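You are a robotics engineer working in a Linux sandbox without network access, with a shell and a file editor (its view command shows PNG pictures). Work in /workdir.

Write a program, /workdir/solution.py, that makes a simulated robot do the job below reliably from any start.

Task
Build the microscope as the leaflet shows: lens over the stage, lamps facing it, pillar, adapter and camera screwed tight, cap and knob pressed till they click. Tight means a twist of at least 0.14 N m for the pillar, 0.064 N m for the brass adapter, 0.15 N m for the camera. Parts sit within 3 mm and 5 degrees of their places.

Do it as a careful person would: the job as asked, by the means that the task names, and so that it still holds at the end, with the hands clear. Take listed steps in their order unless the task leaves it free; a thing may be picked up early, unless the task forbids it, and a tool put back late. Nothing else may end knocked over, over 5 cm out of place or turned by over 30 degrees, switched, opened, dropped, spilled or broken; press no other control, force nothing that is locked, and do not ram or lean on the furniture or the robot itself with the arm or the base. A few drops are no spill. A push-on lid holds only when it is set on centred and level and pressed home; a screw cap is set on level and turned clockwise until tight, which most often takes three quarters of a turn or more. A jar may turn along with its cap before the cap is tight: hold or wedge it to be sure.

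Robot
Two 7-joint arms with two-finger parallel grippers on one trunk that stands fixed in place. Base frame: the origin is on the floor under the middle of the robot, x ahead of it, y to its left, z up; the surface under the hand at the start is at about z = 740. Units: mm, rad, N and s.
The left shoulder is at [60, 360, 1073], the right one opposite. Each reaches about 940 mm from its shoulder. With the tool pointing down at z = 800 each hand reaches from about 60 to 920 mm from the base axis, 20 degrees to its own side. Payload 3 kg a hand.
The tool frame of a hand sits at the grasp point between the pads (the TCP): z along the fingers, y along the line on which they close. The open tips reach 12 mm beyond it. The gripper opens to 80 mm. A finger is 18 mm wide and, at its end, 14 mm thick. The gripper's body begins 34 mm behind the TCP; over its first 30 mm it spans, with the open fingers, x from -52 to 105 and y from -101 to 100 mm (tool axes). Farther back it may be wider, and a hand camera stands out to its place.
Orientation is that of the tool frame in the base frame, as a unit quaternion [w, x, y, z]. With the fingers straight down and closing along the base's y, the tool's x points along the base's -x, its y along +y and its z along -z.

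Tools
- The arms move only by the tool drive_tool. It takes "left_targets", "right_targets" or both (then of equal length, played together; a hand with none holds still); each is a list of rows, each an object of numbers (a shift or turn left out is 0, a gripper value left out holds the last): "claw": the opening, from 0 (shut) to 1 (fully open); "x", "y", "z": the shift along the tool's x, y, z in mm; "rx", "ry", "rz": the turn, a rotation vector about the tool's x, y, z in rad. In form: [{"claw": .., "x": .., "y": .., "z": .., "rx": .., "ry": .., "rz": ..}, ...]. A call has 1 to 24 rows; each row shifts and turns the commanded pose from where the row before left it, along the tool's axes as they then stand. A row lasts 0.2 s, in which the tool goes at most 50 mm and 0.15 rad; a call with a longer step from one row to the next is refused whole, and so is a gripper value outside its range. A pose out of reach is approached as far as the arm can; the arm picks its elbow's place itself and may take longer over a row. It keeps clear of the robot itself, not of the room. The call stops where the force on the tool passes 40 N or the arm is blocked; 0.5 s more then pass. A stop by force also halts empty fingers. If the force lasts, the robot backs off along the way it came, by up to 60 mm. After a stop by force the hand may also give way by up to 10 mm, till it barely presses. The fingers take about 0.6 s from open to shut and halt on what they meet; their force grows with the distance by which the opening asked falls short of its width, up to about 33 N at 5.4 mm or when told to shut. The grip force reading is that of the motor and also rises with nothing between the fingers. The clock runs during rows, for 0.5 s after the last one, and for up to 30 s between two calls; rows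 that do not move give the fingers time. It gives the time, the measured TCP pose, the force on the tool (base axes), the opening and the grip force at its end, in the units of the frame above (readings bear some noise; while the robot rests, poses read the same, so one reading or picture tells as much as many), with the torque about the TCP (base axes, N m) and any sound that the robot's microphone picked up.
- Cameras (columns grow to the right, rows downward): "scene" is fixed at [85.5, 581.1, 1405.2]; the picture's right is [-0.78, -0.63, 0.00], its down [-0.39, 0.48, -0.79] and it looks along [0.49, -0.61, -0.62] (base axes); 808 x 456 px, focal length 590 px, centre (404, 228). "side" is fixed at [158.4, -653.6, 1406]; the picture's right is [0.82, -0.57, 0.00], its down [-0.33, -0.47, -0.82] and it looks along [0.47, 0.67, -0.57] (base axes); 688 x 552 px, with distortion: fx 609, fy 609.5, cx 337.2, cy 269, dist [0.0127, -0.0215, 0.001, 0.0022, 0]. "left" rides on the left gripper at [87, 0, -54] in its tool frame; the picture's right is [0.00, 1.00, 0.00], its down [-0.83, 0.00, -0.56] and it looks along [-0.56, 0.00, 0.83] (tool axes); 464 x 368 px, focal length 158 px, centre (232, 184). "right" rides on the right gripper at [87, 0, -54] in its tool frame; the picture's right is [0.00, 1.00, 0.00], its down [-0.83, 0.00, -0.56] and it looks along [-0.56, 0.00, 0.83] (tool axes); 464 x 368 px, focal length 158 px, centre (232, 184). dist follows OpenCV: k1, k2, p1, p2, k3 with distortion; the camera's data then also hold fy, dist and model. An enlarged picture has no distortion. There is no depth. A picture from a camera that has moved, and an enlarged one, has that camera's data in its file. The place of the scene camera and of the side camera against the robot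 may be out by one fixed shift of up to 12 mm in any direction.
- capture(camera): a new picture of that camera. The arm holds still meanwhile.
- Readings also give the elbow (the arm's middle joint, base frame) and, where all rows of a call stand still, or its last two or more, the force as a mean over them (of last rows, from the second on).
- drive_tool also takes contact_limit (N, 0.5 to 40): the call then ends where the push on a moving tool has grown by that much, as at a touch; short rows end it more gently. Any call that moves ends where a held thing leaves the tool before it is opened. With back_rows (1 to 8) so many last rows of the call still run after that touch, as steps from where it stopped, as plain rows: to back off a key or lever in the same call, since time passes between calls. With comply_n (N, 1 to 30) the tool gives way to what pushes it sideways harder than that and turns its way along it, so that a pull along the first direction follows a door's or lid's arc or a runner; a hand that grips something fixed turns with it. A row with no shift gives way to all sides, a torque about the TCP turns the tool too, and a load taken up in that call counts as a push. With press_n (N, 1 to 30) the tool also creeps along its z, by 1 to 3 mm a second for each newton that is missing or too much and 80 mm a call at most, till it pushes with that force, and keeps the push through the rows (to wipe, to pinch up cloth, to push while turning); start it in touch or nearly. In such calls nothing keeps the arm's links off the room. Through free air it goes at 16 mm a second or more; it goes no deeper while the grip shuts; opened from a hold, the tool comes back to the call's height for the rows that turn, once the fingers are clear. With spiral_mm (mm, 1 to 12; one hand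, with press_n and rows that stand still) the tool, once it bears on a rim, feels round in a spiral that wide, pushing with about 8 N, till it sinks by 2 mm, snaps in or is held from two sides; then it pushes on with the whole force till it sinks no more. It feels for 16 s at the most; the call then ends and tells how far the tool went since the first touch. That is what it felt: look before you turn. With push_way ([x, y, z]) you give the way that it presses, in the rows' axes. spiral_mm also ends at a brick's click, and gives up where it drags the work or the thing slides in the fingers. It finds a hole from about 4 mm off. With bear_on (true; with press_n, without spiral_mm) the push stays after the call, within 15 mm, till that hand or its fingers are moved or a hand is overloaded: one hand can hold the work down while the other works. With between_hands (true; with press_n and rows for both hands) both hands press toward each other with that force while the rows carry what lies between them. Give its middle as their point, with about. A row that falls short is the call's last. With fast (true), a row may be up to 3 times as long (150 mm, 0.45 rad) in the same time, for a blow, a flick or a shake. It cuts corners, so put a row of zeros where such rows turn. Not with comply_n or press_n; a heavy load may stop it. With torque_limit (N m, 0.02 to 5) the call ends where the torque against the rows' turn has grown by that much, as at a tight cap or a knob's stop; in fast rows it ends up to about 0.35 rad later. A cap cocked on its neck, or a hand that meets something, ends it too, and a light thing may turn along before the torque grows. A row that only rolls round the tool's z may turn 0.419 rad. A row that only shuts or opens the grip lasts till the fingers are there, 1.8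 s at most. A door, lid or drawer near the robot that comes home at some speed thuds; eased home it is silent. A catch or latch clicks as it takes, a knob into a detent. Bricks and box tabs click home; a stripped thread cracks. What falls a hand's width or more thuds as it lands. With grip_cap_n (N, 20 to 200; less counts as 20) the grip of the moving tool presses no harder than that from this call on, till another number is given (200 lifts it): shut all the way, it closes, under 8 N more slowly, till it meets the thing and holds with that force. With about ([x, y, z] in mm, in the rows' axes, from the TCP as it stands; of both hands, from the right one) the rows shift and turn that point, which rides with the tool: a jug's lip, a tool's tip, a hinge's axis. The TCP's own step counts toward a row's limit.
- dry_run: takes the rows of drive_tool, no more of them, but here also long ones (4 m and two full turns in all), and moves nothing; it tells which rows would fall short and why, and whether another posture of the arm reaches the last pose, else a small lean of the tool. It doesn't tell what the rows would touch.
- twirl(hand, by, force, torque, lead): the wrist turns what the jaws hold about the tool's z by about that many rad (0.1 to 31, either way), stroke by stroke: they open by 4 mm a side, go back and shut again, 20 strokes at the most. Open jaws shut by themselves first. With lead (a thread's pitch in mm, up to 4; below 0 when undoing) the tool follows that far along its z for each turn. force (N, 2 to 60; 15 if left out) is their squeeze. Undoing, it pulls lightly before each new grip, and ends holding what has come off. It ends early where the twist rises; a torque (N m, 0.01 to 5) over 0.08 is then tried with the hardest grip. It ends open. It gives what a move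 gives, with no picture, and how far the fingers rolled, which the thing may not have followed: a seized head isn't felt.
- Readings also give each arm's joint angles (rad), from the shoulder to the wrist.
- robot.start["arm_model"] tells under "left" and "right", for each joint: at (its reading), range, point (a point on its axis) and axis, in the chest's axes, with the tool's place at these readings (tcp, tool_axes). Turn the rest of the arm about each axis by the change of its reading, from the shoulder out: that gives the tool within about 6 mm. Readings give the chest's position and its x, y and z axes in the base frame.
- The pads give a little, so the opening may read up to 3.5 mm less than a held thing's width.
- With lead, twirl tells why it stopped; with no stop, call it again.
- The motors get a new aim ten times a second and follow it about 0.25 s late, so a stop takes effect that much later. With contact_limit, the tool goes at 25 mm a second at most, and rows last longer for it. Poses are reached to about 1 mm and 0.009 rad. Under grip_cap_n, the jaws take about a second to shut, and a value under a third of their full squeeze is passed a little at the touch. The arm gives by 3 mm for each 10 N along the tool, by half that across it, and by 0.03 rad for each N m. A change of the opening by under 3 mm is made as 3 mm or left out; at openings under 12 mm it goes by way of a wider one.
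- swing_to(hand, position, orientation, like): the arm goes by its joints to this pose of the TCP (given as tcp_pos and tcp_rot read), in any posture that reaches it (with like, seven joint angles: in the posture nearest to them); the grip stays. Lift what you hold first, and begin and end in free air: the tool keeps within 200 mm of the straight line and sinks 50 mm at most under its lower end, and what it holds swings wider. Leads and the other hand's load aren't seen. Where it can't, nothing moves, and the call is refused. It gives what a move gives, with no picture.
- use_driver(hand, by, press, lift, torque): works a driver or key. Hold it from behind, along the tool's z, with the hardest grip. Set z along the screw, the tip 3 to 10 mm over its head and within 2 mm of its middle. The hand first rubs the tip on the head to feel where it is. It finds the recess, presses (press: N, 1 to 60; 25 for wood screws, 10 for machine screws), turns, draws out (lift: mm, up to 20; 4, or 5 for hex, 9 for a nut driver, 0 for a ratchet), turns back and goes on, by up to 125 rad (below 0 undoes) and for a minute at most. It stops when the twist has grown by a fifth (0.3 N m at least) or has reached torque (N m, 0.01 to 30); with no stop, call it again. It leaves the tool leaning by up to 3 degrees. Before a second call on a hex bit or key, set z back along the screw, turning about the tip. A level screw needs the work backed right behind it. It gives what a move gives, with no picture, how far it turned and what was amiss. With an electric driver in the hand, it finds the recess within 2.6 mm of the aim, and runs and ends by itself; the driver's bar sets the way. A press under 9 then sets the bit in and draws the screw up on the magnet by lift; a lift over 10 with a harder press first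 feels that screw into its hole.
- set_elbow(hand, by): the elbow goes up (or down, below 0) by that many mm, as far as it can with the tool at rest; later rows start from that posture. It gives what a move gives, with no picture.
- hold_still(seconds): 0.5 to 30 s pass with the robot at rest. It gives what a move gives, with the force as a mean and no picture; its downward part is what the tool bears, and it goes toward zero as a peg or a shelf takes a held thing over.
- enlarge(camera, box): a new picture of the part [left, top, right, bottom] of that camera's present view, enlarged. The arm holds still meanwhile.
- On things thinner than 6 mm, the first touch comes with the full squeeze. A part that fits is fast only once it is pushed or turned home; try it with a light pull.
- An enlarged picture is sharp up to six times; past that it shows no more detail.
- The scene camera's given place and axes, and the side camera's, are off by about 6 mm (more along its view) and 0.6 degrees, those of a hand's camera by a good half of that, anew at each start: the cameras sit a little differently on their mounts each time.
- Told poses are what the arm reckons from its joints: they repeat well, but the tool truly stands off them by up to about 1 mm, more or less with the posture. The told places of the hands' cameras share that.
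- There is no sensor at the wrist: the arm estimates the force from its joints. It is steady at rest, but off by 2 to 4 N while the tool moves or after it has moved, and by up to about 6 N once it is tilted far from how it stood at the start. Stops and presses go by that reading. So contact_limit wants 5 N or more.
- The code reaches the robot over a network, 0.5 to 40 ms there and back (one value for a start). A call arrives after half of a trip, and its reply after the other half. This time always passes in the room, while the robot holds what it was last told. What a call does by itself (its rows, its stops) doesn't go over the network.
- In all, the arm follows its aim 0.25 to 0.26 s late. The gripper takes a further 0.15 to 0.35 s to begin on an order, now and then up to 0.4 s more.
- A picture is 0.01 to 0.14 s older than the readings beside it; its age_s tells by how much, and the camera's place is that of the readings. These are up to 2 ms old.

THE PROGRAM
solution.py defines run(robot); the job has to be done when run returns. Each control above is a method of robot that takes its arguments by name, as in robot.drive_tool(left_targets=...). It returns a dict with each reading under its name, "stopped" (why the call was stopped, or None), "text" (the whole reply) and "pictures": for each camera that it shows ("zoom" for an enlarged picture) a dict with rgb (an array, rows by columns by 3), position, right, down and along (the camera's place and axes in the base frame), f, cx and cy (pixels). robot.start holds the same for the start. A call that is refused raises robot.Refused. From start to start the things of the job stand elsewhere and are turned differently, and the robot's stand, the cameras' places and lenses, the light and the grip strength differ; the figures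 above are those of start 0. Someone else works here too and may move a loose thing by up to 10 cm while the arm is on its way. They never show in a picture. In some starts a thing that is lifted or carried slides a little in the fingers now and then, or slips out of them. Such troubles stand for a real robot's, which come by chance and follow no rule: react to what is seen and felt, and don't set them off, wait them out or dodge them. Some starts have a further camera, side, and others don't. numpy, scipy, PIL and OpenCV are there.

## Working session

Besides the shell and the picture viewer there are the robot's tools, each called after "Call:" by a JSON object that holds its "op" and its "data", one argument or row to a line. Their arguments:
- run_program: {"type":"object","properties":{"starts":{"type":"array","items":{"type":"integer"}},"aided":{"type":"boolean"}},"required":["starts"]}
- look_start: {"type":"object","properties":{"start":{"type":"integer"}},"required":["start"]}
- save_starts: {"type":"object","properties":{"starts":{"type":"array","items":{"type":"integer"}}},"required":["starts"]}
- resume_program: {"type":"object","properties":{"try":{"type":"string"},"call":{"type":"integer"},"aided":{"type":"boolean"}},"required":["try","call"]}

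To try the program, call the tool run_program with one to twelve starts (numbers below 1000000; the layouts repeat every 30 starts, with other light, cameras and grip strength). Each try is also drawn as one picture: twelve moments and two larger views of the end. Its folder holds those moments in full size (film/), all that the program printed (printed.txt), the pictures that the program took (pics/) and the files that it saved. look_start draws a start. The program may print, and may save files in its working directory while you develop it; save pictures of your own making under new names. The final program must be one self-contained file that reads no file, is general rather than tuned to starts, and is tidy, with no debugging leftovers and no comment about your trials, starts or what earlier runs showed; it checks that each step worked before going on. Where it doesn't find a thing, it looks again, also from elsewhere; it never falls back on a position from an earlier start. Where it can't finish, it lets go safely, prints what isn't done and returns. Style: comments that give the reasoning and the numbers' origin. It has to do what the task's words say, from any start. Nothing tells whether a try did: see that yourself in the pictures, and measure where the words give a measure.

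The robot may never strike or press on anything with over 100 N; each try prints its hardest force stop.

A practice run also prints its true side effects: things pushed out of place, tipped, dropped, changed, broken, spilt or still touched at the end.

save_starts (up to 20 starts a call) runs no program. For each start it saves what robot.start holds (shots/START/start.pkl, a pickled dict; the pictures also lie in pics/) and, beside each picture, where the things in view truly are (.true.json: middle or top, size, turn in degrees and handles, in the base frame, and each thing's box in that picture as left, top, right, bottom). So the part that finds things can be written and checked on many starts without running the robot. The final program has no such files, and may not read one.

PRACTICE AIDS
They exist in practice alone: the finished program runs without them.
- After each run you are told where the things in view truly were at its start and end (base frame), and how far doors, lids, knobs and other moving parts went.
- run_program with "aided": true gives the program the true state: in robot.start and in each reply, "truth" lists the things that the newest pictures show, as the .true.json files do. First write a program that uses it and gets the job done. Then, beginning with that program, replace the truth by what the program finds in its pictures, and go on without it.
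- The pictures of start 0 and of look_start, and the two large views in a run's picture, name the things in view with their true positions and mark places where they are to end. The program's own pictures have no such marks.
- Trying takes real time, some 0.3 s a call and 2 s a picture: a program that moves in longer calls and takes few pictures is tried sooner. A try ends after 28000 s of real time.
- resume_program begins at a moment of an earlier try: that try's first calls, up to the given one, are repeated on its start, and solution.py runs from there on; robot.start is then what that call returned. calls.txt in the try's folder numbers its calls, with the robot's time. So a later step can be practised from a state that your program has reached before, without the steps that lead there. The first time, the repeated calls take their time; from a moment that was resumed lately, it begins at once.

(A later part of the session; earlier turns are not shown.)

```bash
cd /workdir && cat src/n_insert.py
```

```text
# ----------------------------------------------------------------------------
# Putting a part in, pressing it and screwing it tight
# ----------------------------------------------------------------------------

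HOVER = 14.0  # how far over its mate a part is held while both are measured
SHORT = 20 * DEG  # a stroke that ends sooner has met the twist at once


def seat_in_sight(bench, hand, step):
    """The seat as the hand's camera shows it. One view of a small part serves for this moment only."""
    mate, known = step.mate, step.mate.pose
    bench.refit(mate, [snap(hand, apply(step.seat, circle(8) * 15 + step.entry * Z), 35)])
    seat = step.seat_near(step.part.pose)
    if mate is not bench.foot:
        mate.pose = known
    return seat


def insert(bench, hand, step):
    """Line the held part up over its mate by sight, and lower it by feel."""
    part, over = step.part, pose((step.entry + HOVER) * Z)
    for _ in range(5):
        dock = carry(hand, step.places(hand.dock.grip))
        if check_hold(bench, hand):
            continue
        depth = step.thread.length if step.thread else (inverse(step.seat) @ dock.at)[2, 3]
        hand.move(step.seat_near(dock.at) @ over @ inverse(hand.hold))
        if step.thread:  # begin with a long stroke, so that the thread has caught before the fingers open
            hand.follow(arc(hand, part.pose, stroke_ends(hand, dock.at)[1]))
        for _ in range(3):
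            if slid := check_hold(bench, hand):
                break
            seat = seat_in_sight(bench, hand, step)
            error, _ = pose_gap(part.pose, seat @ over)
            hand.move(seat @ over @ inverse(hand.hold))
            if error < 3:
                break
        if not slid and lower(hand, step, seat, depth):
            return
        hand.back_off()
    raise Trouble(f"the {part.name} does not go in")


def lower(hand, step, seat, depth):
    """Lower the part till it is that high over its seat, or till it clicks. Where it bears on a rim, feel for the
    hole. Gives whether it got there."""
    axis, clicks = seat[:3, 2], hand.rig.clicks

    def there():
        step.fast |= bool(step.click) and hand.rig.clicks > clicks
        off = (inverse(seat) @ step.part.pose)[:3, 3]
        return step.fast if step.click else -3 < off[2] - depth < 2 and math.hypot(off[0], off[1]) < 5

    for force in (step.click or TOUCH) + np.array([0, 5, 0]):
        # Aim a little too deep, so that the touch ends the move, unless the fingers would meet something there.
        drop = (inverse(seat) @ hand.aim @ hand.hold)[2, 3] - depth + (0 if step.part.model in SLIDES else 2.5)
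        hand.move(shifted(hand.aim, -axis * drop), step=4, contact_limit=TOUCH)
        if there():
            break
        if not hand.drive([{}] * 3, hand.pose, press_n=float(force), spiral_mm=4,
                          push_way=(-axis @ hand.aim[:3, :3]).tolist()):
            # With no stop the robot goes on aiming as deep as it pressed.
            hand.move(shifted(hand.aim, axis * GIVE * force), linger=2)
            hand.aim = hand.pose
        if there():
            break
    return there()


def arc(hand, frame, angle, advance=0.0):
    """The tool's path as it turns about a frame's z (anticlockwise) and sinks along it."""
    count = max(1, math.ceil(abs(angle) / ROW_TURN))
    return [frame @ pose(-Z * advance * share, turn(Z * angle * share)) @ inverse(frame) @ hand.aim
            for share in np.arange(1, count + 1) / count]


def turning_opening(hand):
    """The camera's corners need the full opening to pass between the fingers."""
    return hand.dock.grip.width + 10 if hand.held.model.round else FULL_OPENING


def stroke_ends(hand, at):
    """How far the hand is to turn about the part's axis, clockwise (below 0) and back. On the focus arm the pads
    have to open and shut more across the arm than along it, or they would send it swinging."""
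    things, grip, model, ends = hand.rig.known(but=[hand.held]), hand.dock.grip, hand.held.model, []
    low, high = hand.arm.low[6] + 0.1, hand.arm.high[6] - 0.1  # of the wrist's roll
    facing = wrap(heading((at @ grip.tool)[:3, 1]) - math.pi / 2, math.pi) if model in RIDERS else 0
    for way in (-1, 1):
        span = (45 if model in RIDERS else 90) * DEG - way * facing
        angles, q = way * np.linspace(0, max(span, 0), 10), hand.posture
        tools = [at @ pose(rotation=turn(Z * angle)) @ grip.tool for angle in angles]
        room = np.minimum(*[hand.room(tools, things, width) for width in (turning_opening(hand), grip.width)])
        ends.append(0.0)
        for angle, tool, gap in zip(angles, tools, room):
            q = hand.arm.follow(q, [tool]) if gap > 3 else None
            if q is None or hand.arm_room(q, things)[0] < 5 or not low < q[0, 6] < high:
                break
            q, ends[-1] = q[0], angle
    return ends


def screw(bench, hand, step):
    """Turn the part on in light strokes till the thread's turns are done, and then tight in short, firm ones.

    The torque is only estimated from the joints, so a stroke may stop without cause or miss the twist, and the signs
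    are counted. Three early stops show the thread's end as well as the number of turns does, and two more, from firm
    strokes, that it has seated. After a stop the robot turns back a little, which eases the thread again; so the
    last strokes have no limit but the slip of the pads, or of the lens in its ring."""
    part, thread = step.part, step.thread
    frame = pose(part.pose[:3, 3], step.seat_near(part.pose)[:3, :3])
    axis, whole = frame[:3, 2], thread.turns * 2 * math.pi
    low, high = stroke_ends(hand, frame)
    if high - low < 2 * SHORT:
        raise Trouble(f"there is no room to turn the {part.name}")
    held, yaw, most = inverse(frame) @ hand.pose, 0.0, max(step.turned, whole) + whole
    signs, owed, force = 0, thread.finish, thread.push
    while owed > 0:
        if step.turned > most:
            raise Trouble(f"the {part.name} does not come tight")
        if yaw - low < SHORT:
            frame, yaw = grip_anew(bench, hand, frame, yaw, low, high)
            held = hand.dock.grip.tool
        signs = max(signs, 3 * (step.turned > whole + 0.5))
        firm, last = signs >= 3, signs >= 5
        stroke = min(yaw - low, owed + 3 * DEG if last else 2 * SHORT if firm else math.pi)
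        try:
            if firm:
                push(hand, axis, force)
            else:
                hand.move(shifted(hand.aim, -axis * GIVE * 5))
            pivot = pose((hand.aim @ inverse(held))[:3, 3], frame[:3, :3])  # the arm's bend doesn't turn along
            stop = hand.follow(arc(hand, pivot, -stroke, thread.length * stroke / whole),
                               **{} if last else {"torque_limit": thread.twist if firm else 0.3})
        except Bump:  # the push and the jolt of a stroke have added up to the robot's limit, and it has backed off
            stop, owed, force = None, thread.finish, max(force - 1, 0.85 * thread.push)
        now = inverse(frame) @ hand.pose @ inverse(held)
        done = wrap(yaw - heading(now[:3, 0]) - 2) + 2
        if stop is not None and last:
            owed -= done
        elif stop is not None:
            signs = signs + (firm or done < SHORT) if stop else max(signs - 1, 0)
        if step.turned < whole:
            frame = shifted(frame, -axis * thread.length * done / whole)
        yaw, step.turned = yaw - done, step.turned + max(done, 0.05)
        with contextlib.suppress(Bump):  # unloaded and back on the axis, but no higher than the pads have slid down
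            hand.move(frame @ pose(min(now[2, 3], 0) * Z, turn(Z * yaw)) @ held, linger=1)
    step.fast = True


def grip_anew(bench, hand, frame, yaw, low, high):
    """Let go at that yaw about the frame's z, turn back and take hold again. Gives the new frame and yaw.

    Once let go, a part on the focus arm may swing aside and spin, and the open fingers would sweep it away. So the
    hand goes over it first, and brings it back afterward. Along the arm, only the whole foot can have shifted."""
    part, grip, drift = hand.held, hand.dock.grip, np.zeros(3)
    release_seated(hand, turning_opening(hand))
    if part.model in RIDERS:
        sight_rider(bench, hand, part)
        drift = frame[:3, :2] @ apply(inverse(frame), part.middle)[:2]
        drift *= np.linalg.norm(drift) > 1.5  # less is within the error of one view
    faces = heading((inverse(frame) @ part.pose)[:3, 0])
    start = high if part.model.round else low + SHORT + (faces - low - SHORT) % (math.pi / 2)
    there, turned = shifted(frame, drift), pose(rotation=turn(Z * start)) @ grip.tool
    if drift.any():
        hand.move(shifted(hand.aim, drift))
    hand.follow(arc(hand, there, start - yaw))
    hand.move(there @ turned)
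    hand.shut_on(grip.width)
    if not -4.5 < hand.width - grip.width < 3:
        raise Trouble(f"the fingers missed the {part.name}")
    hand.held, hand.hold = part, inverse(grip.tool)
    if drift.any():
        along = bench.foot.pose[:3, 0]
        frame = shifted(frame, along * (drift @ along))
        hand.move(frame @ turned, step=2)
    return frame, start


def tighten_again(bench, step):
    """Jolts from screwing the optics ease the pillar's thread, so it gets its last stroke once more. The cap is in
    the way from above and would only spin, so the pillar is taken aslant, midway between focus arm and cap."""
    part, seated, stroke = step.part, step.part.pose, step.thread.finish
    aslant = [Grip(pose(138 * Z, tool_axes(0, tilt * DEG)), 25, tilt) for tilt in (45, -45, 60, -60, 75, -75)]
    options = [(twin, grip, 0) for twin in twins(part.model, seated) for grip in aslant]
    for hand in nearer_hands(bench.rig, part.middle):
        for dock in docks(hand, part, options, lift=False):
            if find_dock(hand, part, dock.at @ pose(rotation=turn(-Z * stroke)), dock.grip, lift=False):
                hand.other.park()
                try:
                    take(bench, part, dock)
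                    hand.follow(arc(hand, pose(part.middle, seated[:3, :3]), -stroke))
                finally:
                    if hand.held:
                        let_go(hand)
                    part.pose = seated
                return
    raise no_way(bench, part)


def sight_rider(bench, hand, part):
    """Measure a part on the focus arm between the open fingers; the lamps stop it within 15 mm to either side."""
    hand.rig.rest()
    model, before, spread = part.model, part.pose, (2.5, 2.5, 1.5, 0.02, 0.02, 0.06)
    views = [snap(hand, apply(before, model.shell), 25)]
    if fit_edges(part, views, bench.scenery(), spread, (6, 2, *FINE))[0] < SURE + 0.15:
        guesses = [model.changed(before, np.r_[bench.foot.pose[:3, 1] * aside, before[:3, 2] * yaw * DEG])
                   for aside in range(-15, 16, 5) for yaw in ([0] if model.round else range(-45, 45, 15))]
        if bench.best_fit(part, [part.pose] + guesses, views, spread) < 0.8 * SURE:
            part.pose = before
            raise Trouble(f"the {part.name} has swung out of the fingers")
```

```bash
cd /workdir && cat src/f_hand.py
```

```text
# ----------------------------------------------------------------------------
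# Moving the arms. The robot keeps clear of itself only, so each move is checked
# here against all that is known to stand in the room.
# ----------------------------------------------------------------------------

FREE_AIR = 25.0  # room kept around a swinging hand, whose path is known only roughly
HORIZON = 60.0   # room beyond this is not told apart
ROW_SHIFT, ROW_TURN, ROWS = 40.0, 0.14, 24  # just under what drive_tool takes
PARKING = {"left": (400, 500, 1150), "right": (400, -500, 1150)}  # out of the other hand's way and view
# The robot's platform with its mast and the two arms' bases.
TRUNK = Model([Box((-200, 190), (-520, 520), (0, 745), BLACK), Cylinder(90, 740, 1800, BLACK, frame=pose((-50, 0, 0)))]
              + [Cylinder(190, 740, 1000, LIGHT, frame=pose((60, y, 0))) for y in (360, -360)])


class Trouble(Exception):
    """Something went wrong that a new look and a new try may mend."""


class Refusal(Trouble):
    """The robot would not take a call, and nothing has moved."""


class Bump(Trouble):
    """The robot ended a move because the force on the tool passed its limit."""


class Rig:
    """The robot, its newest readings, and the things in the room."""

    def __init__(self, robot):
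        self.robot, self.reading = robot, dict(robot.start)
        self.random = np.random.default_rng(0)
        self.clicks = 0
        self.things = [Thing("trunk", TRUNK, np.eye(4))]
        self.hands = left, right = Hand(self, "left"), Hand(self, "right")
        left.other, right.other = right, left

    def call(self, control, **arguments):
        try:
            reply = getattr(self.robot, control)(**arguments)
        except self.robot.Refused as reason:
            raise Refusal(f"{control} was refused: {reason}") from None
        self.reading.update(reply)
        self.clicks += bool(re.search(r"heard:.*(snap|click)", reply["text"]))
        for hand in self.hands:
            if hand.held:
                hand.held.pose = hand.pose @ hand.hold
        return reply

    def rest(self, seconds=0.6):
        """The arms settle within about a second of a move's last row."""
        self.call("hold_still", seconds=seconds)

    def known(self, but=()):
        return [thing for thing in self.things if thing.pose is not None and not thing.astray and thing not in but]


def room_left(points, wanted, tools, things):
    """For each tool pose, the least gap between the things and points that ride with the tool."""
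    tools = np.asarray(tools)
    middle = (points.min(0) + points.max(0)) / 2
    reach = np.linalg.norm(points - middle, axis=1).max() + HORIZON
    middles = tools[:, :3, :3] @ middle + tools[:, :3, 3]
    room = np.full(len(tools), HORIZON)
    for thing in things:
        near = (thing.distance(middles, 0) < reach) & (room > -10)
        if near.any():
            placed = points @ tools[near, :3, :3].transpose(0, 2, 1) + tools[near, None, :3, 3]
            room[near] = np.minimum(room[near], (thing.distance(placed, HORIZON) - wanted).min(1))
    return room


class Hand:
    """One arm with its gripper, its camera, and what it holds."""

    def __init__(self, rig, side):
        self.rig, self.side, self.sign, self.other = rig, side, 1 if side == "left" else -1, None
        chest = pose(rig.reading["chest position"], np.transpose(rig.reading["chest axes"]))
        self.arm = Arm(rig.reading["arm_model"][side], chest, self.sign)
        self.aim = self.pose              # the commanded pose, from which rows start
        self.wide = rig.reading["pictures"][side]                # the camera's data, not enlarged
        self.lens = inverse(self.pose) @ camera_pose(self.wide)  # its told pose in the tool frame
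        self.mount = np.eye(4)            # its true pose in the told one
        self.cast = np.array([0, 0, 5.1])  # its colour cast and exposure, as MATERIALS counts them
        self.held = self.hold = None      # the thing in the fingers, and its pose in the tool frame
        self.dock = None                  # where and how it was taken
        self.mishaps = []                 # tool poses at which taking or placing a thing has failed
        self.leaning = False              # the last move had the arm touch something

    def read(self, name):
        return np.array(self.rig.reading[f"{self.side}_{name}"], float)

    @property
    def pose(self):
        return pose(self.read("tcp_pos"), Rotation.from_quat(np.roll(self.read("tcp_rot"), -1)).as_matrix())

    @property
    def posture(self):
        return self.read("joint angles")

    @property
    def width(self):
        return float(self.read("width"))

    # ---- Room

    def body(self, tool=None, posture=None, opening=None):
        """The hand and the arm as things, as they stand or as they would."""
        _, (points,), (axes,) = self.arm.forward((self.posture if posture is None else posture)[None])
        shoulder, elbow, wrist, flange = points[[0, 3, 4, 6]]
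        links = [Cylinder(2 * radius, -0.7 * radius, np.linalg.norm(b - a) + 0.7 * radius, LIGHT,
                          frame=pose(a, shortest_turn(Z, b - a)))
                 for a, b, radius in ((shoulder, elbow, 80), (elbow, wrist, 80), (wrist, flange, 60),
                                      (wrist, wrist - 90 * self.sign * axes[5], 58))]
        shape = hand_shape(round(self.width if opening is None else opening))[0]
        return [Thing("hand", shape, self.pose if tool is None else tool), Thing("arm", Model(links), np.eye(4))]

    def obstacles(self):
        return self.rig.known(but=[self.held]) + self.other.body()

    def room(self, tools, things, opening=None, load=None):
        """The room left at each pose for the hand, and for a load given as (model, pose in the tool frame)."""
        _, points, wanted = hand_shape(round(self.width if opening is None else opening))
        room = room_left(points, wanted, tools, things)
        if load:
            room = np.minimum(room, room_left(apply(load[1], load[0].shell), 0.0, tools, things))
        return room

    def arm_room(self, postures, things):
        centres, radii = self.arm.links(np.asarray(postures))
        return np.min([(thing.distance(centres, 150) - radii).min(1) for thing in things], axis=0)

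    @property
    def load(self):
        return (self.held.model, self.hold) if self.held else None

    def way_out(self, tool, posture, way, things, opening=None, load=None):
        """The straight path from a pose into free air as (poses, postures), or None if it gets tighter on the way."""
        distances = np.r_[0:20:4, 20:330:12]
        path = np.array([shifted(tool, unit(way) * d) for d in distances])
        room = self.room(path, things, opening, load)
        free = np.flatnonzero(room >= FREE_AIR + 3)
        if not len(free) or room[:free[0] + 1].min() < min(room[0] - 0.7, 1.5):
            return None
        path = path[:free[0] + 1]
        postures = self.arm.follow(posture, path)
        if postures is None:
            return None
        arm_room = self.arm_room(postures, things)
        return (path, postures) if arm_room.min() > min(arm_room[0] - 3, 0) else None

    # ---- Moves

    def _order(self, control, aim, **arguments):
        """Send a move and keep track of where the robot aims. Raises on the stops that nobody asked for."""
        start, leant = self.pose, self.leaning
        reply = self.rig.call(control, **arguments)
        stop, self.leaning = reply["stopped"] or "", "leant on" in reply["text"]
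        self.aim = self.pose if stop or "press_n" in arguments else aim
        if self.held and ("left the tool" in stop or self.width < 0.5 * self.dock.grip.width):
            raise self.lose()
        if self.leaning and not leant:  # the way that it came is the only one known to be free
            self.mishaps.append(self.dock.at @ self.dock.grip.tool if self.held else self.pose)
            way = (start - self.pose)[:3, 3]
            self.move(shifted(self.pose, unit(way) * min(np.linalg.norm(way), 30)), step=10)
            raise Trouble(f"the {self.side} arm touched something")
        if "passed its limit" in stop or "blocked" in stop:
            raise Bump(f"the {self.side} hand ran into something")
        gap, twist = pose_gap(self.pose, self.aim)
        if gap > 20 or "out of reach" in reply["text"] and (gap > 4 or twist > 0.05):
            self.aim = self.pose
            raise Trouble(f"the {self.side} hand fell {gap:.0f} mm short of its aim")
        return stop

    def lose(self):
        part, self.held = self.held, None
        part.astray = True
        return Trouble(f"the {part.name} slipped out of the {self.side} hand")

    def drive(self, rows, aim, **options):
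        return self._order("drive_tool", aim, **{f"{self.side}_targets": rows}, **options)

    def follow(self, path, **options):
        """Pass through poses that lie a row apart. Gives the reason if a limit ended the move."""
        for first in range(0, len(path), ROWS):
            poses = [self.aim, *path[first:first + ROWS]]
            steps = [inverse(a) @ b for a, b in zip(poses, poses[1:])]
            numbers = [np.r_[step[:3, 3], turn_vector(step[:3, :3])].round(5).tolist() for step in steps]
            rows = [dict(zip(("x", "y", "z", "rx", "ry", "rz"), row)) for row in numbers]
            stop = self.drive(rows, poses[-1], **options)
            if stop:
                return stop
        return ""

    def move(self, goal, step=ROW_SHIFT, linger=0, **options):
        """Go straight to a pose, and stay there for some rows."""
        start = self.aim
        shift, spin = goal[:3, 3] - start[:3, 3], turn_vector(start[:3, :3].T @ goal[:3, :3])
        count = max(1, math.ceil(np.linalg.norm(shift) / step), math.ceil(np.linalg.norm(spin) / ROW_TURN))

        def between(share):
            return pose(start[:3, 3] + share * shift, start[:3, :3] @ turn(share * spin))

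        stop = self.follow([between(min(1, (i + 1) / count)) for i in range(count + linger)], **options)
        if "row's line" in stop:  # after a touch the robot aims at the nearest point of its way
            self.aim = between((self.aim[:3, 3] - start[:3, 3]) @ shift / max(shift @ shift, 1e-6))
        return stop

    def grip(self, *openings):
        """Pass through openings. A knock of the fingers only halts them, and they would go on with the next move."""
        rows = [{"claw": float(np.clip(opening / FULL_OPENING, 0, 1))} for opening in openings]
        for _ in range(2):
            with contextlib.suppress(Bump):
                return self.drive(rows, self.aim)
            rows = rows[-1:]
        self.drive([{"claw": min(1.0, (self.width + 8) / FULL_OPENING)}], self.aim)
        raise Trouble(f"the {self.side} hand's fingers are blocked")

    def shut_on(self, width):
        """Shut in the least steps that the gripper makes, so that the first finger to touch doesn't knock the part."""
        self.grip(*[width + step for step in (6, 3, 0, -3) if width + step < self.width - 2], 0)

    def release(self, opening):
        """What is left of the arm's spring kicks the part, so it is kept caged between the pads for a moment."""
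        width, self.held = self.width, None
        self.grip(width - 3, width, width + 3)
        self.rig.rest()
        self.grip(max(opening, width + 6))

    def swing(self, tool, posture):
        quaternion = np.roll(Rotation.from_matrix(tool[:3, :3]).as_quat(), 1)
        self._order("swing_to", tool, hand=self.side, position=tool[:3, 3].tolist(), orientation=quaternion.tolist(),
                    like=posture.tolist())

    def back_off(self, first=Z):
        """Leave a tight place in a straight line, the given way if that is clear."""
        things, back = self.obstacles(), -self.aim[:3, 2]
        for way in (first, Z, back, Z + back, Z - X, -X, Z + Y, Z - Y, Y, -Y):
            found = np.linalg.norm(way) > 0.1 and self.way_out(self.aim, self.posture, way, things, load=self.load)
            if found:
                if len(found[0]) > 1:
                    self.move(found[0][-1], step=25)
                return
        self.move(shifted(self.aim, unit(first) * 60), step=10, contact_limit=10)

    def _leg(self, a, b, things, slack):
        """The way between two postures with all joints in step, as (poses, postures, room); None if it isn't clear."""
        postures = np.linspace(a, b, 3 + int(np.abs(b - a).max() / 0.05))
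        tools = self.arm.forward(postures)[0]
        if self.arm_room(postures, things).min() < slack[1]:
            return None
        room = self.room(tools, things, load=self.load)
        return (tools, postures, room) if room.min() >= slack[0] else None

    def _route(self, goal):
        """Clear legs to a posture, by A* over raised copies of both ends and random postures near them."""
        things, ends = self.obstacles(), np.array([self.posture, goal])
        tools = self.arm.forward(ends)[0]
        slack = (min(FREE_AIR - 5, self.room(tools, things, load=self.load).min() - 2),
                 min(10, self.arm_room(ends, things).min() - 5))
        stops = list(ends) + [self.parked()[1]]
        for tool, posture in zip(tools, ends):
            for way in (Z, Z - X):
                raised = self.arm.follow(posture, [shifted(tool, way * d) for d in (50, 110, 190)])
                stops += [] if raised is None else list(raised)
        for extra in (0, 40):
            blend = self.rig.random.uniform(size=(extra, 1))
            noise = self.rig.random.normal(size=(extra, 7)) * 0.35 - 0.25 * np.eye(7)[1]
            stops += list(np.clip(blend * ends[0] + (1 - blend) * ends[1] + noise, self.arm.low, self.arm.high))
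            queue, reached = [(0.0, 0.0, 0, 0)], {}
            while queue and 1 not in reached:
                _, cost, stop, before = heapq.heappop(queue)
                leg = stop not in reached and (stop == 0 or self._leg(stops[before], stops[stop], things, slack))
                if leg:
                    reached[stop] = reached[before] + [leg] if stop else []
                    for i, posture in enumerate(stops):
                        so_far = cost + np.linalg.norm(posture - stops[stop]) + 0.2
                        heapq.heappush(queue, (so_far + np.linalg.norm(goal - posture), so_far, i, stop))
            if 1 in reached:
                return reached[1]
        raise Trouble(f"no clear way for the {self.side} arm")

    def travel(self, tool, posture):
        """Go through free air to a pose, in swings so short that a straight path would be clear as well."""
        self.back_off()
        swings = []
        for tools, postures, room in self._route(posture):
            places, first = tools[:, :3, 3], 0
            while first < len(places) - 1:
                last = len(places) - 1
                while last > first + 1:
                    chord = np.linspace(places[first], places[last], last - first + 1)
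                    bulge = np.linalg.norm(places[first:last + 1] - chord, axis=1)
                    if (bulge < 0.7 * room[first:last + 1]).all():
                        break
                    last -= 1
                swings.append((tools[first + 1:last + 1], postures[last]))
                first = last
        swings[-1][0][-1] = tool  # the arm model is good to a millimetre only
        for tools, goal in swings:
            try:
                self.swing(tools[-1], goal)
            except Refusal:
                for waypoint in tools:
                    self.move(waypoint)

    @functools.lru_cache(maxsize=None)
    def parked(self):
        tool = pose(PARKING[self.side], tool_axes(0))
        return tool, self.arm.solve([tool])[0][0]

    def park(self):
        if pose_gap(self.pose, self.parked()[0])[0] > 20:
            self.travel(*self.parked())
```

```bash
cd /workdir && cat src/j_grips.py src/l_steps.py; cat dev/again.py dev/again2.py
```

```text
# ----------------------------------------------------------------------------
# Grips, and the ways to and from them
# ----------------------------------------------------------------------------

# Where each part can be taken: a point between the pads, the width there, the yaws of the closing line, and the tilts
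# with which it can be built in from there. Most parts go in from straight above, so that they can be pressed and
# turned. A lamp only drops in and may be held aslant; the sleeve is held from the side, as the pillar passes through.
# The focus arm would lock on the pillar if it were pushed at its ring, so it is put on by its collar or its knobs.
ASLANT = range(-75, 76, 15)
BITES = {
    DISC: [((0, 0, 8), 58, [0], [0])],
    KNOB: [((0, 0, 11), 21.7, [0], [0])],
    PILLAR: [((0, 0, 151), 25, [0], [0]), ((0, 0, 95), 25, [0], [])],
    SLEEVE: [((0, 0, 60), 36, [0], [-90, -75, 75, 90]), ((0, 0, 25), 36, [0], [])],
    FOCUS_ARM: [((0, 0, 20), 42, [0, 180], [0]), ((-37, 0, 16), 52, [0, 180], [30, 45]),
                ((-PILLAR_X - 24.2, 0, 9), 8.5, [90, 270], [])],
    CAP: [((0, 0, 10), 30, [0], [0])],
    LENS: [((0, 0, 63), 50, [0], [0]), ((0, 0, 40), 39.8, [0], []), ((0, 0, 22), 39.8, [0], [])],
    ADAPTER: [((0, 0, 19), 34, [0], [0]), ((0, 0, 6), 34, [0], [])],
    CAMERA: [((0, 0, 32), 44, [0], [0]), ((0, 0, 19), 44, [0], [])],
    LAMP: [((0, 0, 50), 17.5, [0, 180], ASLANT), ((0, 0, 23), 17.5, [0, 90, 180, 270], ASLANT)]}
# Bites from end to end, for when a part lies with its side against something: a point between the pads, and the length.
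LENGTHWISE = {LAMP: ((0, 0, 30.5), 61), SLEEVE: ((10, 0, 35), 70), LENS: ((0, 0, 36.5), 73), ADAPTER: ((3, 0, 18), 36),
              KNOB: ((0, 0, 8.5), 17), CAP: ((3, 0, 7), 14), CAMERA: ((0, 0, 23), 46), DISC: ((10, 0, 5.5), 11)}
LEAST_ROOM = 0.8  # between the open fingers and anything else; they have to reach to a millimetre from the ground
STEEPEST = 80 * DEG  # beyond this lean of the tool the wrist meets the table
STEEP = 35 * DEG     # up to this lean a pick-up is easy


class Grip:
    """A way to hold a part: the tool's pose in the part's frame."""

    def __init__(self, tool, width, tilt=0, cost=0.0, builds=False):
        self.lengthwise = abs(tool[2, 1]) > 0.7
        self.tool, self.width, self.tilt, self.builds = tool, width, tilt, builds
        self.cost = cost + 0.5 * self.lengthwise  # so held, a part can only be laid down again
        self.stands = abs(tilt) <= 60 and not self.lengthwise  # so held, it can be stood upright on the board


@functools.lru_cache(maxsize=None)
def grips(model):
    """Each bite with the tool tilted every 15 degrees about the closing line, and drawn back by up to 10 mm."""
    found, all_round = [], range(-165, 181, 15)
    bites = [(pose(point), *rest, all_round) for point, *rest in BITES[model]]
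    if model in LENGTHWISE:  # for a round part one tilt stands for all
        point, length = LENGTHWISE[model]
        bites.append((pose(point, turn(Y * 90 * DEG)), length, [90, 270], [], [0] if model.round else all_round))
    for frame, width, yaws, building, tilts in bites:
        _, hand, wanted = hand_shape(round(width + 2))
        for yaw, tilt, back in itertools.product(yaws, tilts, (0, 2.5, 5, 7.5, 10)):
            tool = frame @ pose(rotation=tool_axes(yaw * DEG, tilt * DEG)) @ pose(-back * Z)
            if (model.distance(apply(tool, hand)) - wanted).min() > 0:
                found.append(Grip(tool, width, tilt, 0.04 * abs(back - 4), tilt in building))
    return found


def twins(model, at):
    """The poses that can't be told from this one; a round part's first has its y level, for fingers to close along."""
    spins = [0.0]
    if model.round:
        spins = heading(at[2]) * (abs(at[2, 2]) < 0.99) + np.arange(0, 360, 15) * DEG
    return [at @ pose(model.middle, turn(Z * spin) @ same) @ pose(-model.middle)
            for same in model.alike for spin in spins]


class Dock:
    """A hand at a part. Its straight ways out, empty and loaded, end at a (pose, posture) in free air."""

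    def __init__(self, hand, at, grip, opening, posture, empty, loaded, cost):
        self.hand, self.at, self.grip, self.opening, self.posture, self.cost = hand, at, grip, opening, posture, cost
        self.empty, self.loaded = [way and (way[0][-1], way[1][-1]) for way in (empty, loaded)]


def find_dock(hand, part, at, grip, lift=True, also=()):
    """The dock for a part at a pose, or None if there is no room or no reach. The other hand is taken to be away."""
    tool, things = at @ grip.tool, hand.rig.known(but=[part]) + list(also)
    if any(np.less(pose_gap(tool, failed), (12, 0.4)).all() for failed in hand.mishaps):
        return None
    for spare in (14, 8):
        opening = min(grip.width + spare, FULL_OPENING)
        room, higher = hand.room([tool, shifted(tool, 8 * Z)], things, opening)
        if room >= LEAST_ROOM:
            break
    if room < LEAST_ROOM or hand.room([tool], things, grip.width)[0] < LEAST_ROOM:
        return None
    with_part, load = things + [Thing(part.name, part.model, at)], (part.model, inverse(grip.tool))
    up = at[:3, 2] if at[2, 2] > math.cos(5 * DEG) else Z  # a seat may lean a little
    for posture in hand.arm.solve([tool])[0]:
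        if hand.arm_room([posture], things)[0] < 0:
            continue
        empty = (hand.way_out(tool, posture, -tool[:3, 2], with_part, opening)
                 or hand.way_out(tool, posture, Z, with_part, opening))
        loaded = empty and lift and hand.way_out(tool, posture, up, things, grip.width, load)
        if empty and (loaded or not lift):
            # The ground is always near, so the room to the sides is judged a little higher up.
            cost = hand.arm.strain(posture) + 0.25 * max(0, 9 - higher) + 0.1 * (14 - spare)
            return Dock(hand, at, grip, opening, posture, empty, loaded, cost)
    return None


def docks(hand, part, options, wanted=lambda grip: True, lift=True, steepest=STEEPEST):
    """The docks for options (pose, grip, cost), the best first; each is worked out only when its turn may have come."""
    tools = np.reshape([at @ grip.tool for at, grip, _ in options], (-1, 4, 4))
    leans, widths = np.arccos(np.clip(-tools[:, 2, 2], -1, 1)), np.array([grip.width for _, grip, _ in options])
    hopeful = leans < steepest
    for width in set(widths[hopeful]):  # a few of the hand's points rule most of them out at little cost
        some, (_, points, room) = hopeful & (widths == width), hand_shape(round(min(width + 8, FULL_OPENING)))
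        hopeful[some] = room_left(points[::23], room[::23], tools[some], hand.rig.known(but=[part])) >= LEAST_ROOM - 1
    queue = [(cost + grip.cost + 0.8 * leans[i] + 0.2 * (1 - tools[i, 1, 1]), i, None)
             for i, (_, grip, cost) in enumerate(options) if hopeful[i]]
    heapq.heapify(queue)
    while queue:
        cost, i, dock = heapq.heappop(queue)
        if dock:
            yield dock
        elif wanted(options[i][1]):
            dock = find_dock(hand, part, *options[i][:2], lift)
            if dock:
                heapq.heappush(queue, (cost + max(0, dock.cost - 0.15), i, dock))


def pick_ups(hand, part, at, wanted=lambda grip: True, **limits):
    options = [(twin, grip, 0) for twin in twins(part.model, at) for grip in grips(part.model)]
    return docks(hand, part, options, wanted, **limits)
# ----------------------------------------------------------------------------
# The leaflet's steps
# ----------------------------------------------------------------------------

RIDERS = (FOCUS_ARM, *OPTICS)  # the focus arm swings freely about the pillar, and the optics with it
# Heights over the seat at which these may be left to slide home, where the hand can't go any lower.
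SLIDES = {SLEEVE: (0, 10, 20, 30), LAMP: (0, 3, 6), FOCUS_ARM: (0, 49, 52, 55)}
# A part on a thread is turned with that push till the twist has grown by that much, and then on by the finish.
Thread = collections.namedtuple("Thread", "length turns push twist finish")


class Step:
    """A part and its seat in the frame of its mate. Entry is the height over the seat at which the two first meet;
    click is the force that presses the part home."""

    def __init__(self, part, mate, seat, entry, click=None, thread=None):
        self.part, self.mate, self.offset, self.entry, self.click, self.thread = part, mate, seat, entry, click, thread
        self.free = part.model.round or bool(thread)  # it may sit at any yaw
        # Under this height it can be let go: the focus arm with half its collar on, the others with little to fall.
        self.caught = entry - 25 if part.model is FOCUS_ARM else min(entry - 2, 30)
        self.fast = False  # it has clicked or come tight
        self.turned = 0.0  # how far it has been screwed on

    @property
    def seat(self):
        return self.mate.pose @ self.offset

    def seat_near(self, at):
        """The seat, turned to the yaw of the given pose if that is free."""
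        seat = self.seat
        return pose(seat[:3, 3], shortest_turn(at[:3, 2], seat[:3, 2]) @ at[:3, :3]) if self.free else seat

    def likely(self):
        """The poses in which the part may be found on its mate."""
        places = [(0, yaw) for yaw in ([0] if self.part.model.round else range(-45, 46, 9))]
        if self.part.model is FOCUS_ARM:  # it may stick anywhere on its way down
            places += itertools.product(range(8, 89, 8), (0, -8, 8))
        return [self.seat @ pose(height * Z, turn(Z * yaw * DEG)) for height, yaw in places]

    def places(self, grip):
        """Options for docks at the seat. On the focus arm the pads close across the arm, so that they centre it."""
        model, seat = self.part.model, self.seat
        yaws = range(0, 360, 15) if self.free else [0]
        if self.free and model in RIDERS:
            yaws = 90 - heading(grip.tool[:3, 1]) / DEG + np.array([0, 180])
        return [(seat @ pose(height * Z, turn(Z * yaw * DEG)), grip, 0.4 * i)
                for yaw in yaws for i, height in enumerate(SLIDES.get(model, [0])) if grip.builds]

    def misfit(self):
        """How the part lies to its seat: off the axis, above it, and the angle. The focus arm's swing is left out."""
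        model, seat = self.part.model, self.seat
        off = max((inverse(seat) @ twin for twin in twins(model, self.part.pose)), key=lambda t: t[2, 2])
        angle = angle_between(off[:3, 2], Z) if self.free or model is FOCUS_ARM else pose_gap(np.eye(4), off)[1]
        shift = apply(off, model.middle * Z) - model.middle * Z
        return math.hypot(shift[0], shift[1]), shift[2], angle

    def engaged(self):
        """Whether the part is on its mate, if perhaps not home."""
        aside, above, angle = self.misfit()
        return aside < 3 + self.part.model.radius * angle / 2 and -4 < above < self.caught and angle < 8 * DEG


def leaflet_steps(bench):
    """The leaflet's order. The seats follow from the parts' sizes, the threads' turns from their length and pitch.

    The lens turns in its ring unless it is pushed down, by 0.011 N m for each newton: 27 N hold it against
    0.3 N m, twice what the camera needs, and beyond that it slips, which spares the threads. So do the pads on the
    pillar, at about 0.4 N m. The finish makes up for the 10 degrees by which the arm overruns a stop (0.25 s at
    0.7 rad/s) and then turns back; on the optics also for the 25 degrees over which their threads come tight."""
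    foot, part = bench.foot, {p.name: p for p in bench.parts}
    lamps = sorted((p for p in bench.parts if p.model is LAMP), key=lambda p: 0 if p.pose is None else -p.middle[1])
    pillar, fine = part["pillar"], Thread(2, 3, 27, 0.18, 40 * DEG)
    return [Step(part["disc"], foot, pose(-4.7 * Z), 4.7),
            *[Step(lamp, foot, pose((0, side * SOCKET_Y, 1.5), turn(-side * 90 * DEG * Z)), 13.5)
              for lamp, side in zip(lamps, (1, -1))],
            Step(part["knob"], foot, pose((*SHAFT, 2)), 9, click=18),
            Step(pillar, foot, pose((PILLAR_X, 0, 4)), 11.6, thread=Thread(6, 4, 12, 0.3, 18 * DEG)),
            Step(part["sleeve"], pillar, np.eye(4), 178),
            Step(part["focus arm"], pillar, pose(70 * Z), 108),
            Step(part["cap"], pillar, pose(170 * Z), 8, click=20),
            Step(part["lens"], part["focus arm"], pose((-PILLAR_X, 0, RING_TOP - 55)), 55),
            Step(part["adapter"], part["lens"], pose(67 * Z), 6, thread=fine),
            Step(part["camera"], part["adapter"], pose(30 * Z), 6, thread=fine)]
import sys,glob,time; sys.path.insert(0,'/workdir/dev')
exec(open('/workdir/dev/st.py').read())
seen=set()
for d in sorted(glob.glob('/workdir/runs/04[4-8]_*')+glob.glob('/workdir/runs/052*'),reverse=True):
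    lay=int(d.split('start')[1])%30
    if lay in seen or 'is built' not in open(d+'/log.txt').read(): continue
    seen.add(lay); n=int(sorted(glob.glob(d+'/state_*'))[-1][-8:-4])
    r=load_state(d.split('/')[-1],n); B=r[1]
    part=[p for p in B.parts if p.model is PILLAR][0]; t=time.time(); out=[]
    aslant = [Grip(pose(138 * Z, tool_axes(0, tilt * DEG)), 25, tilt) for tilt in (30,-30,45, -45, 60, -60, 75, -75)]
    options = [(twin, grip, 0) for twin in twins(part.model, part.pose) for grip in aslant]
    for hand in nearer_hands(B.rig, part.middle):
        good=[k for k in docks(hand, part, options, lift=False) if find_dock(hand, part, k.at @ pose(rotation=turn(-Z * 18*DEG)), k.grip, lift=False)]
        out.append('%d %s'%(len(good),desc(good[0]) if good else ''))
    print(lay,B.foot.pose[:2,3].round(),*out,'%.0fs'%(time.time()-t),flush=True)
import sys,glob,time; sys.path.insert(0,'/workdir/dev')
exec(open('/workdir/dev/st.py').read())
for run in sys.argv[1:]:
    rig,B,steps=load_state(run,-1)
    part=[p for p in B.parts if p.model is PILLAR][0]; things=rig.known(but=[part])
    for hand in rig.hands[:1]:
        for tilt in (-60,-68,-75,-80):
            g=Grip(pose(138 * Z, tool_axes(0, tilt * DEG)), 25, tilt)
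            for a in range(0,360,5):
                tw=part.pose@pose(rotation=turn(Z*a*DEG))
                k=find_dock(hand,part,tw,g,lift=False)
                if k:
                    tools=[tw@pose(rotation=turn(-Z*s*DEG))@g.tool for s in (0,6,12,18)]; q=hand.arm.follow(k.posture,tools)
                    print(run,tilt,'%.0f(%.1f)'%(np.degrees(heading((tw@g.tool)[:3,2])),k.cost),hand.room(tools,things,39).round(),None if q is None else hand.arm_room(q,things).round())
```

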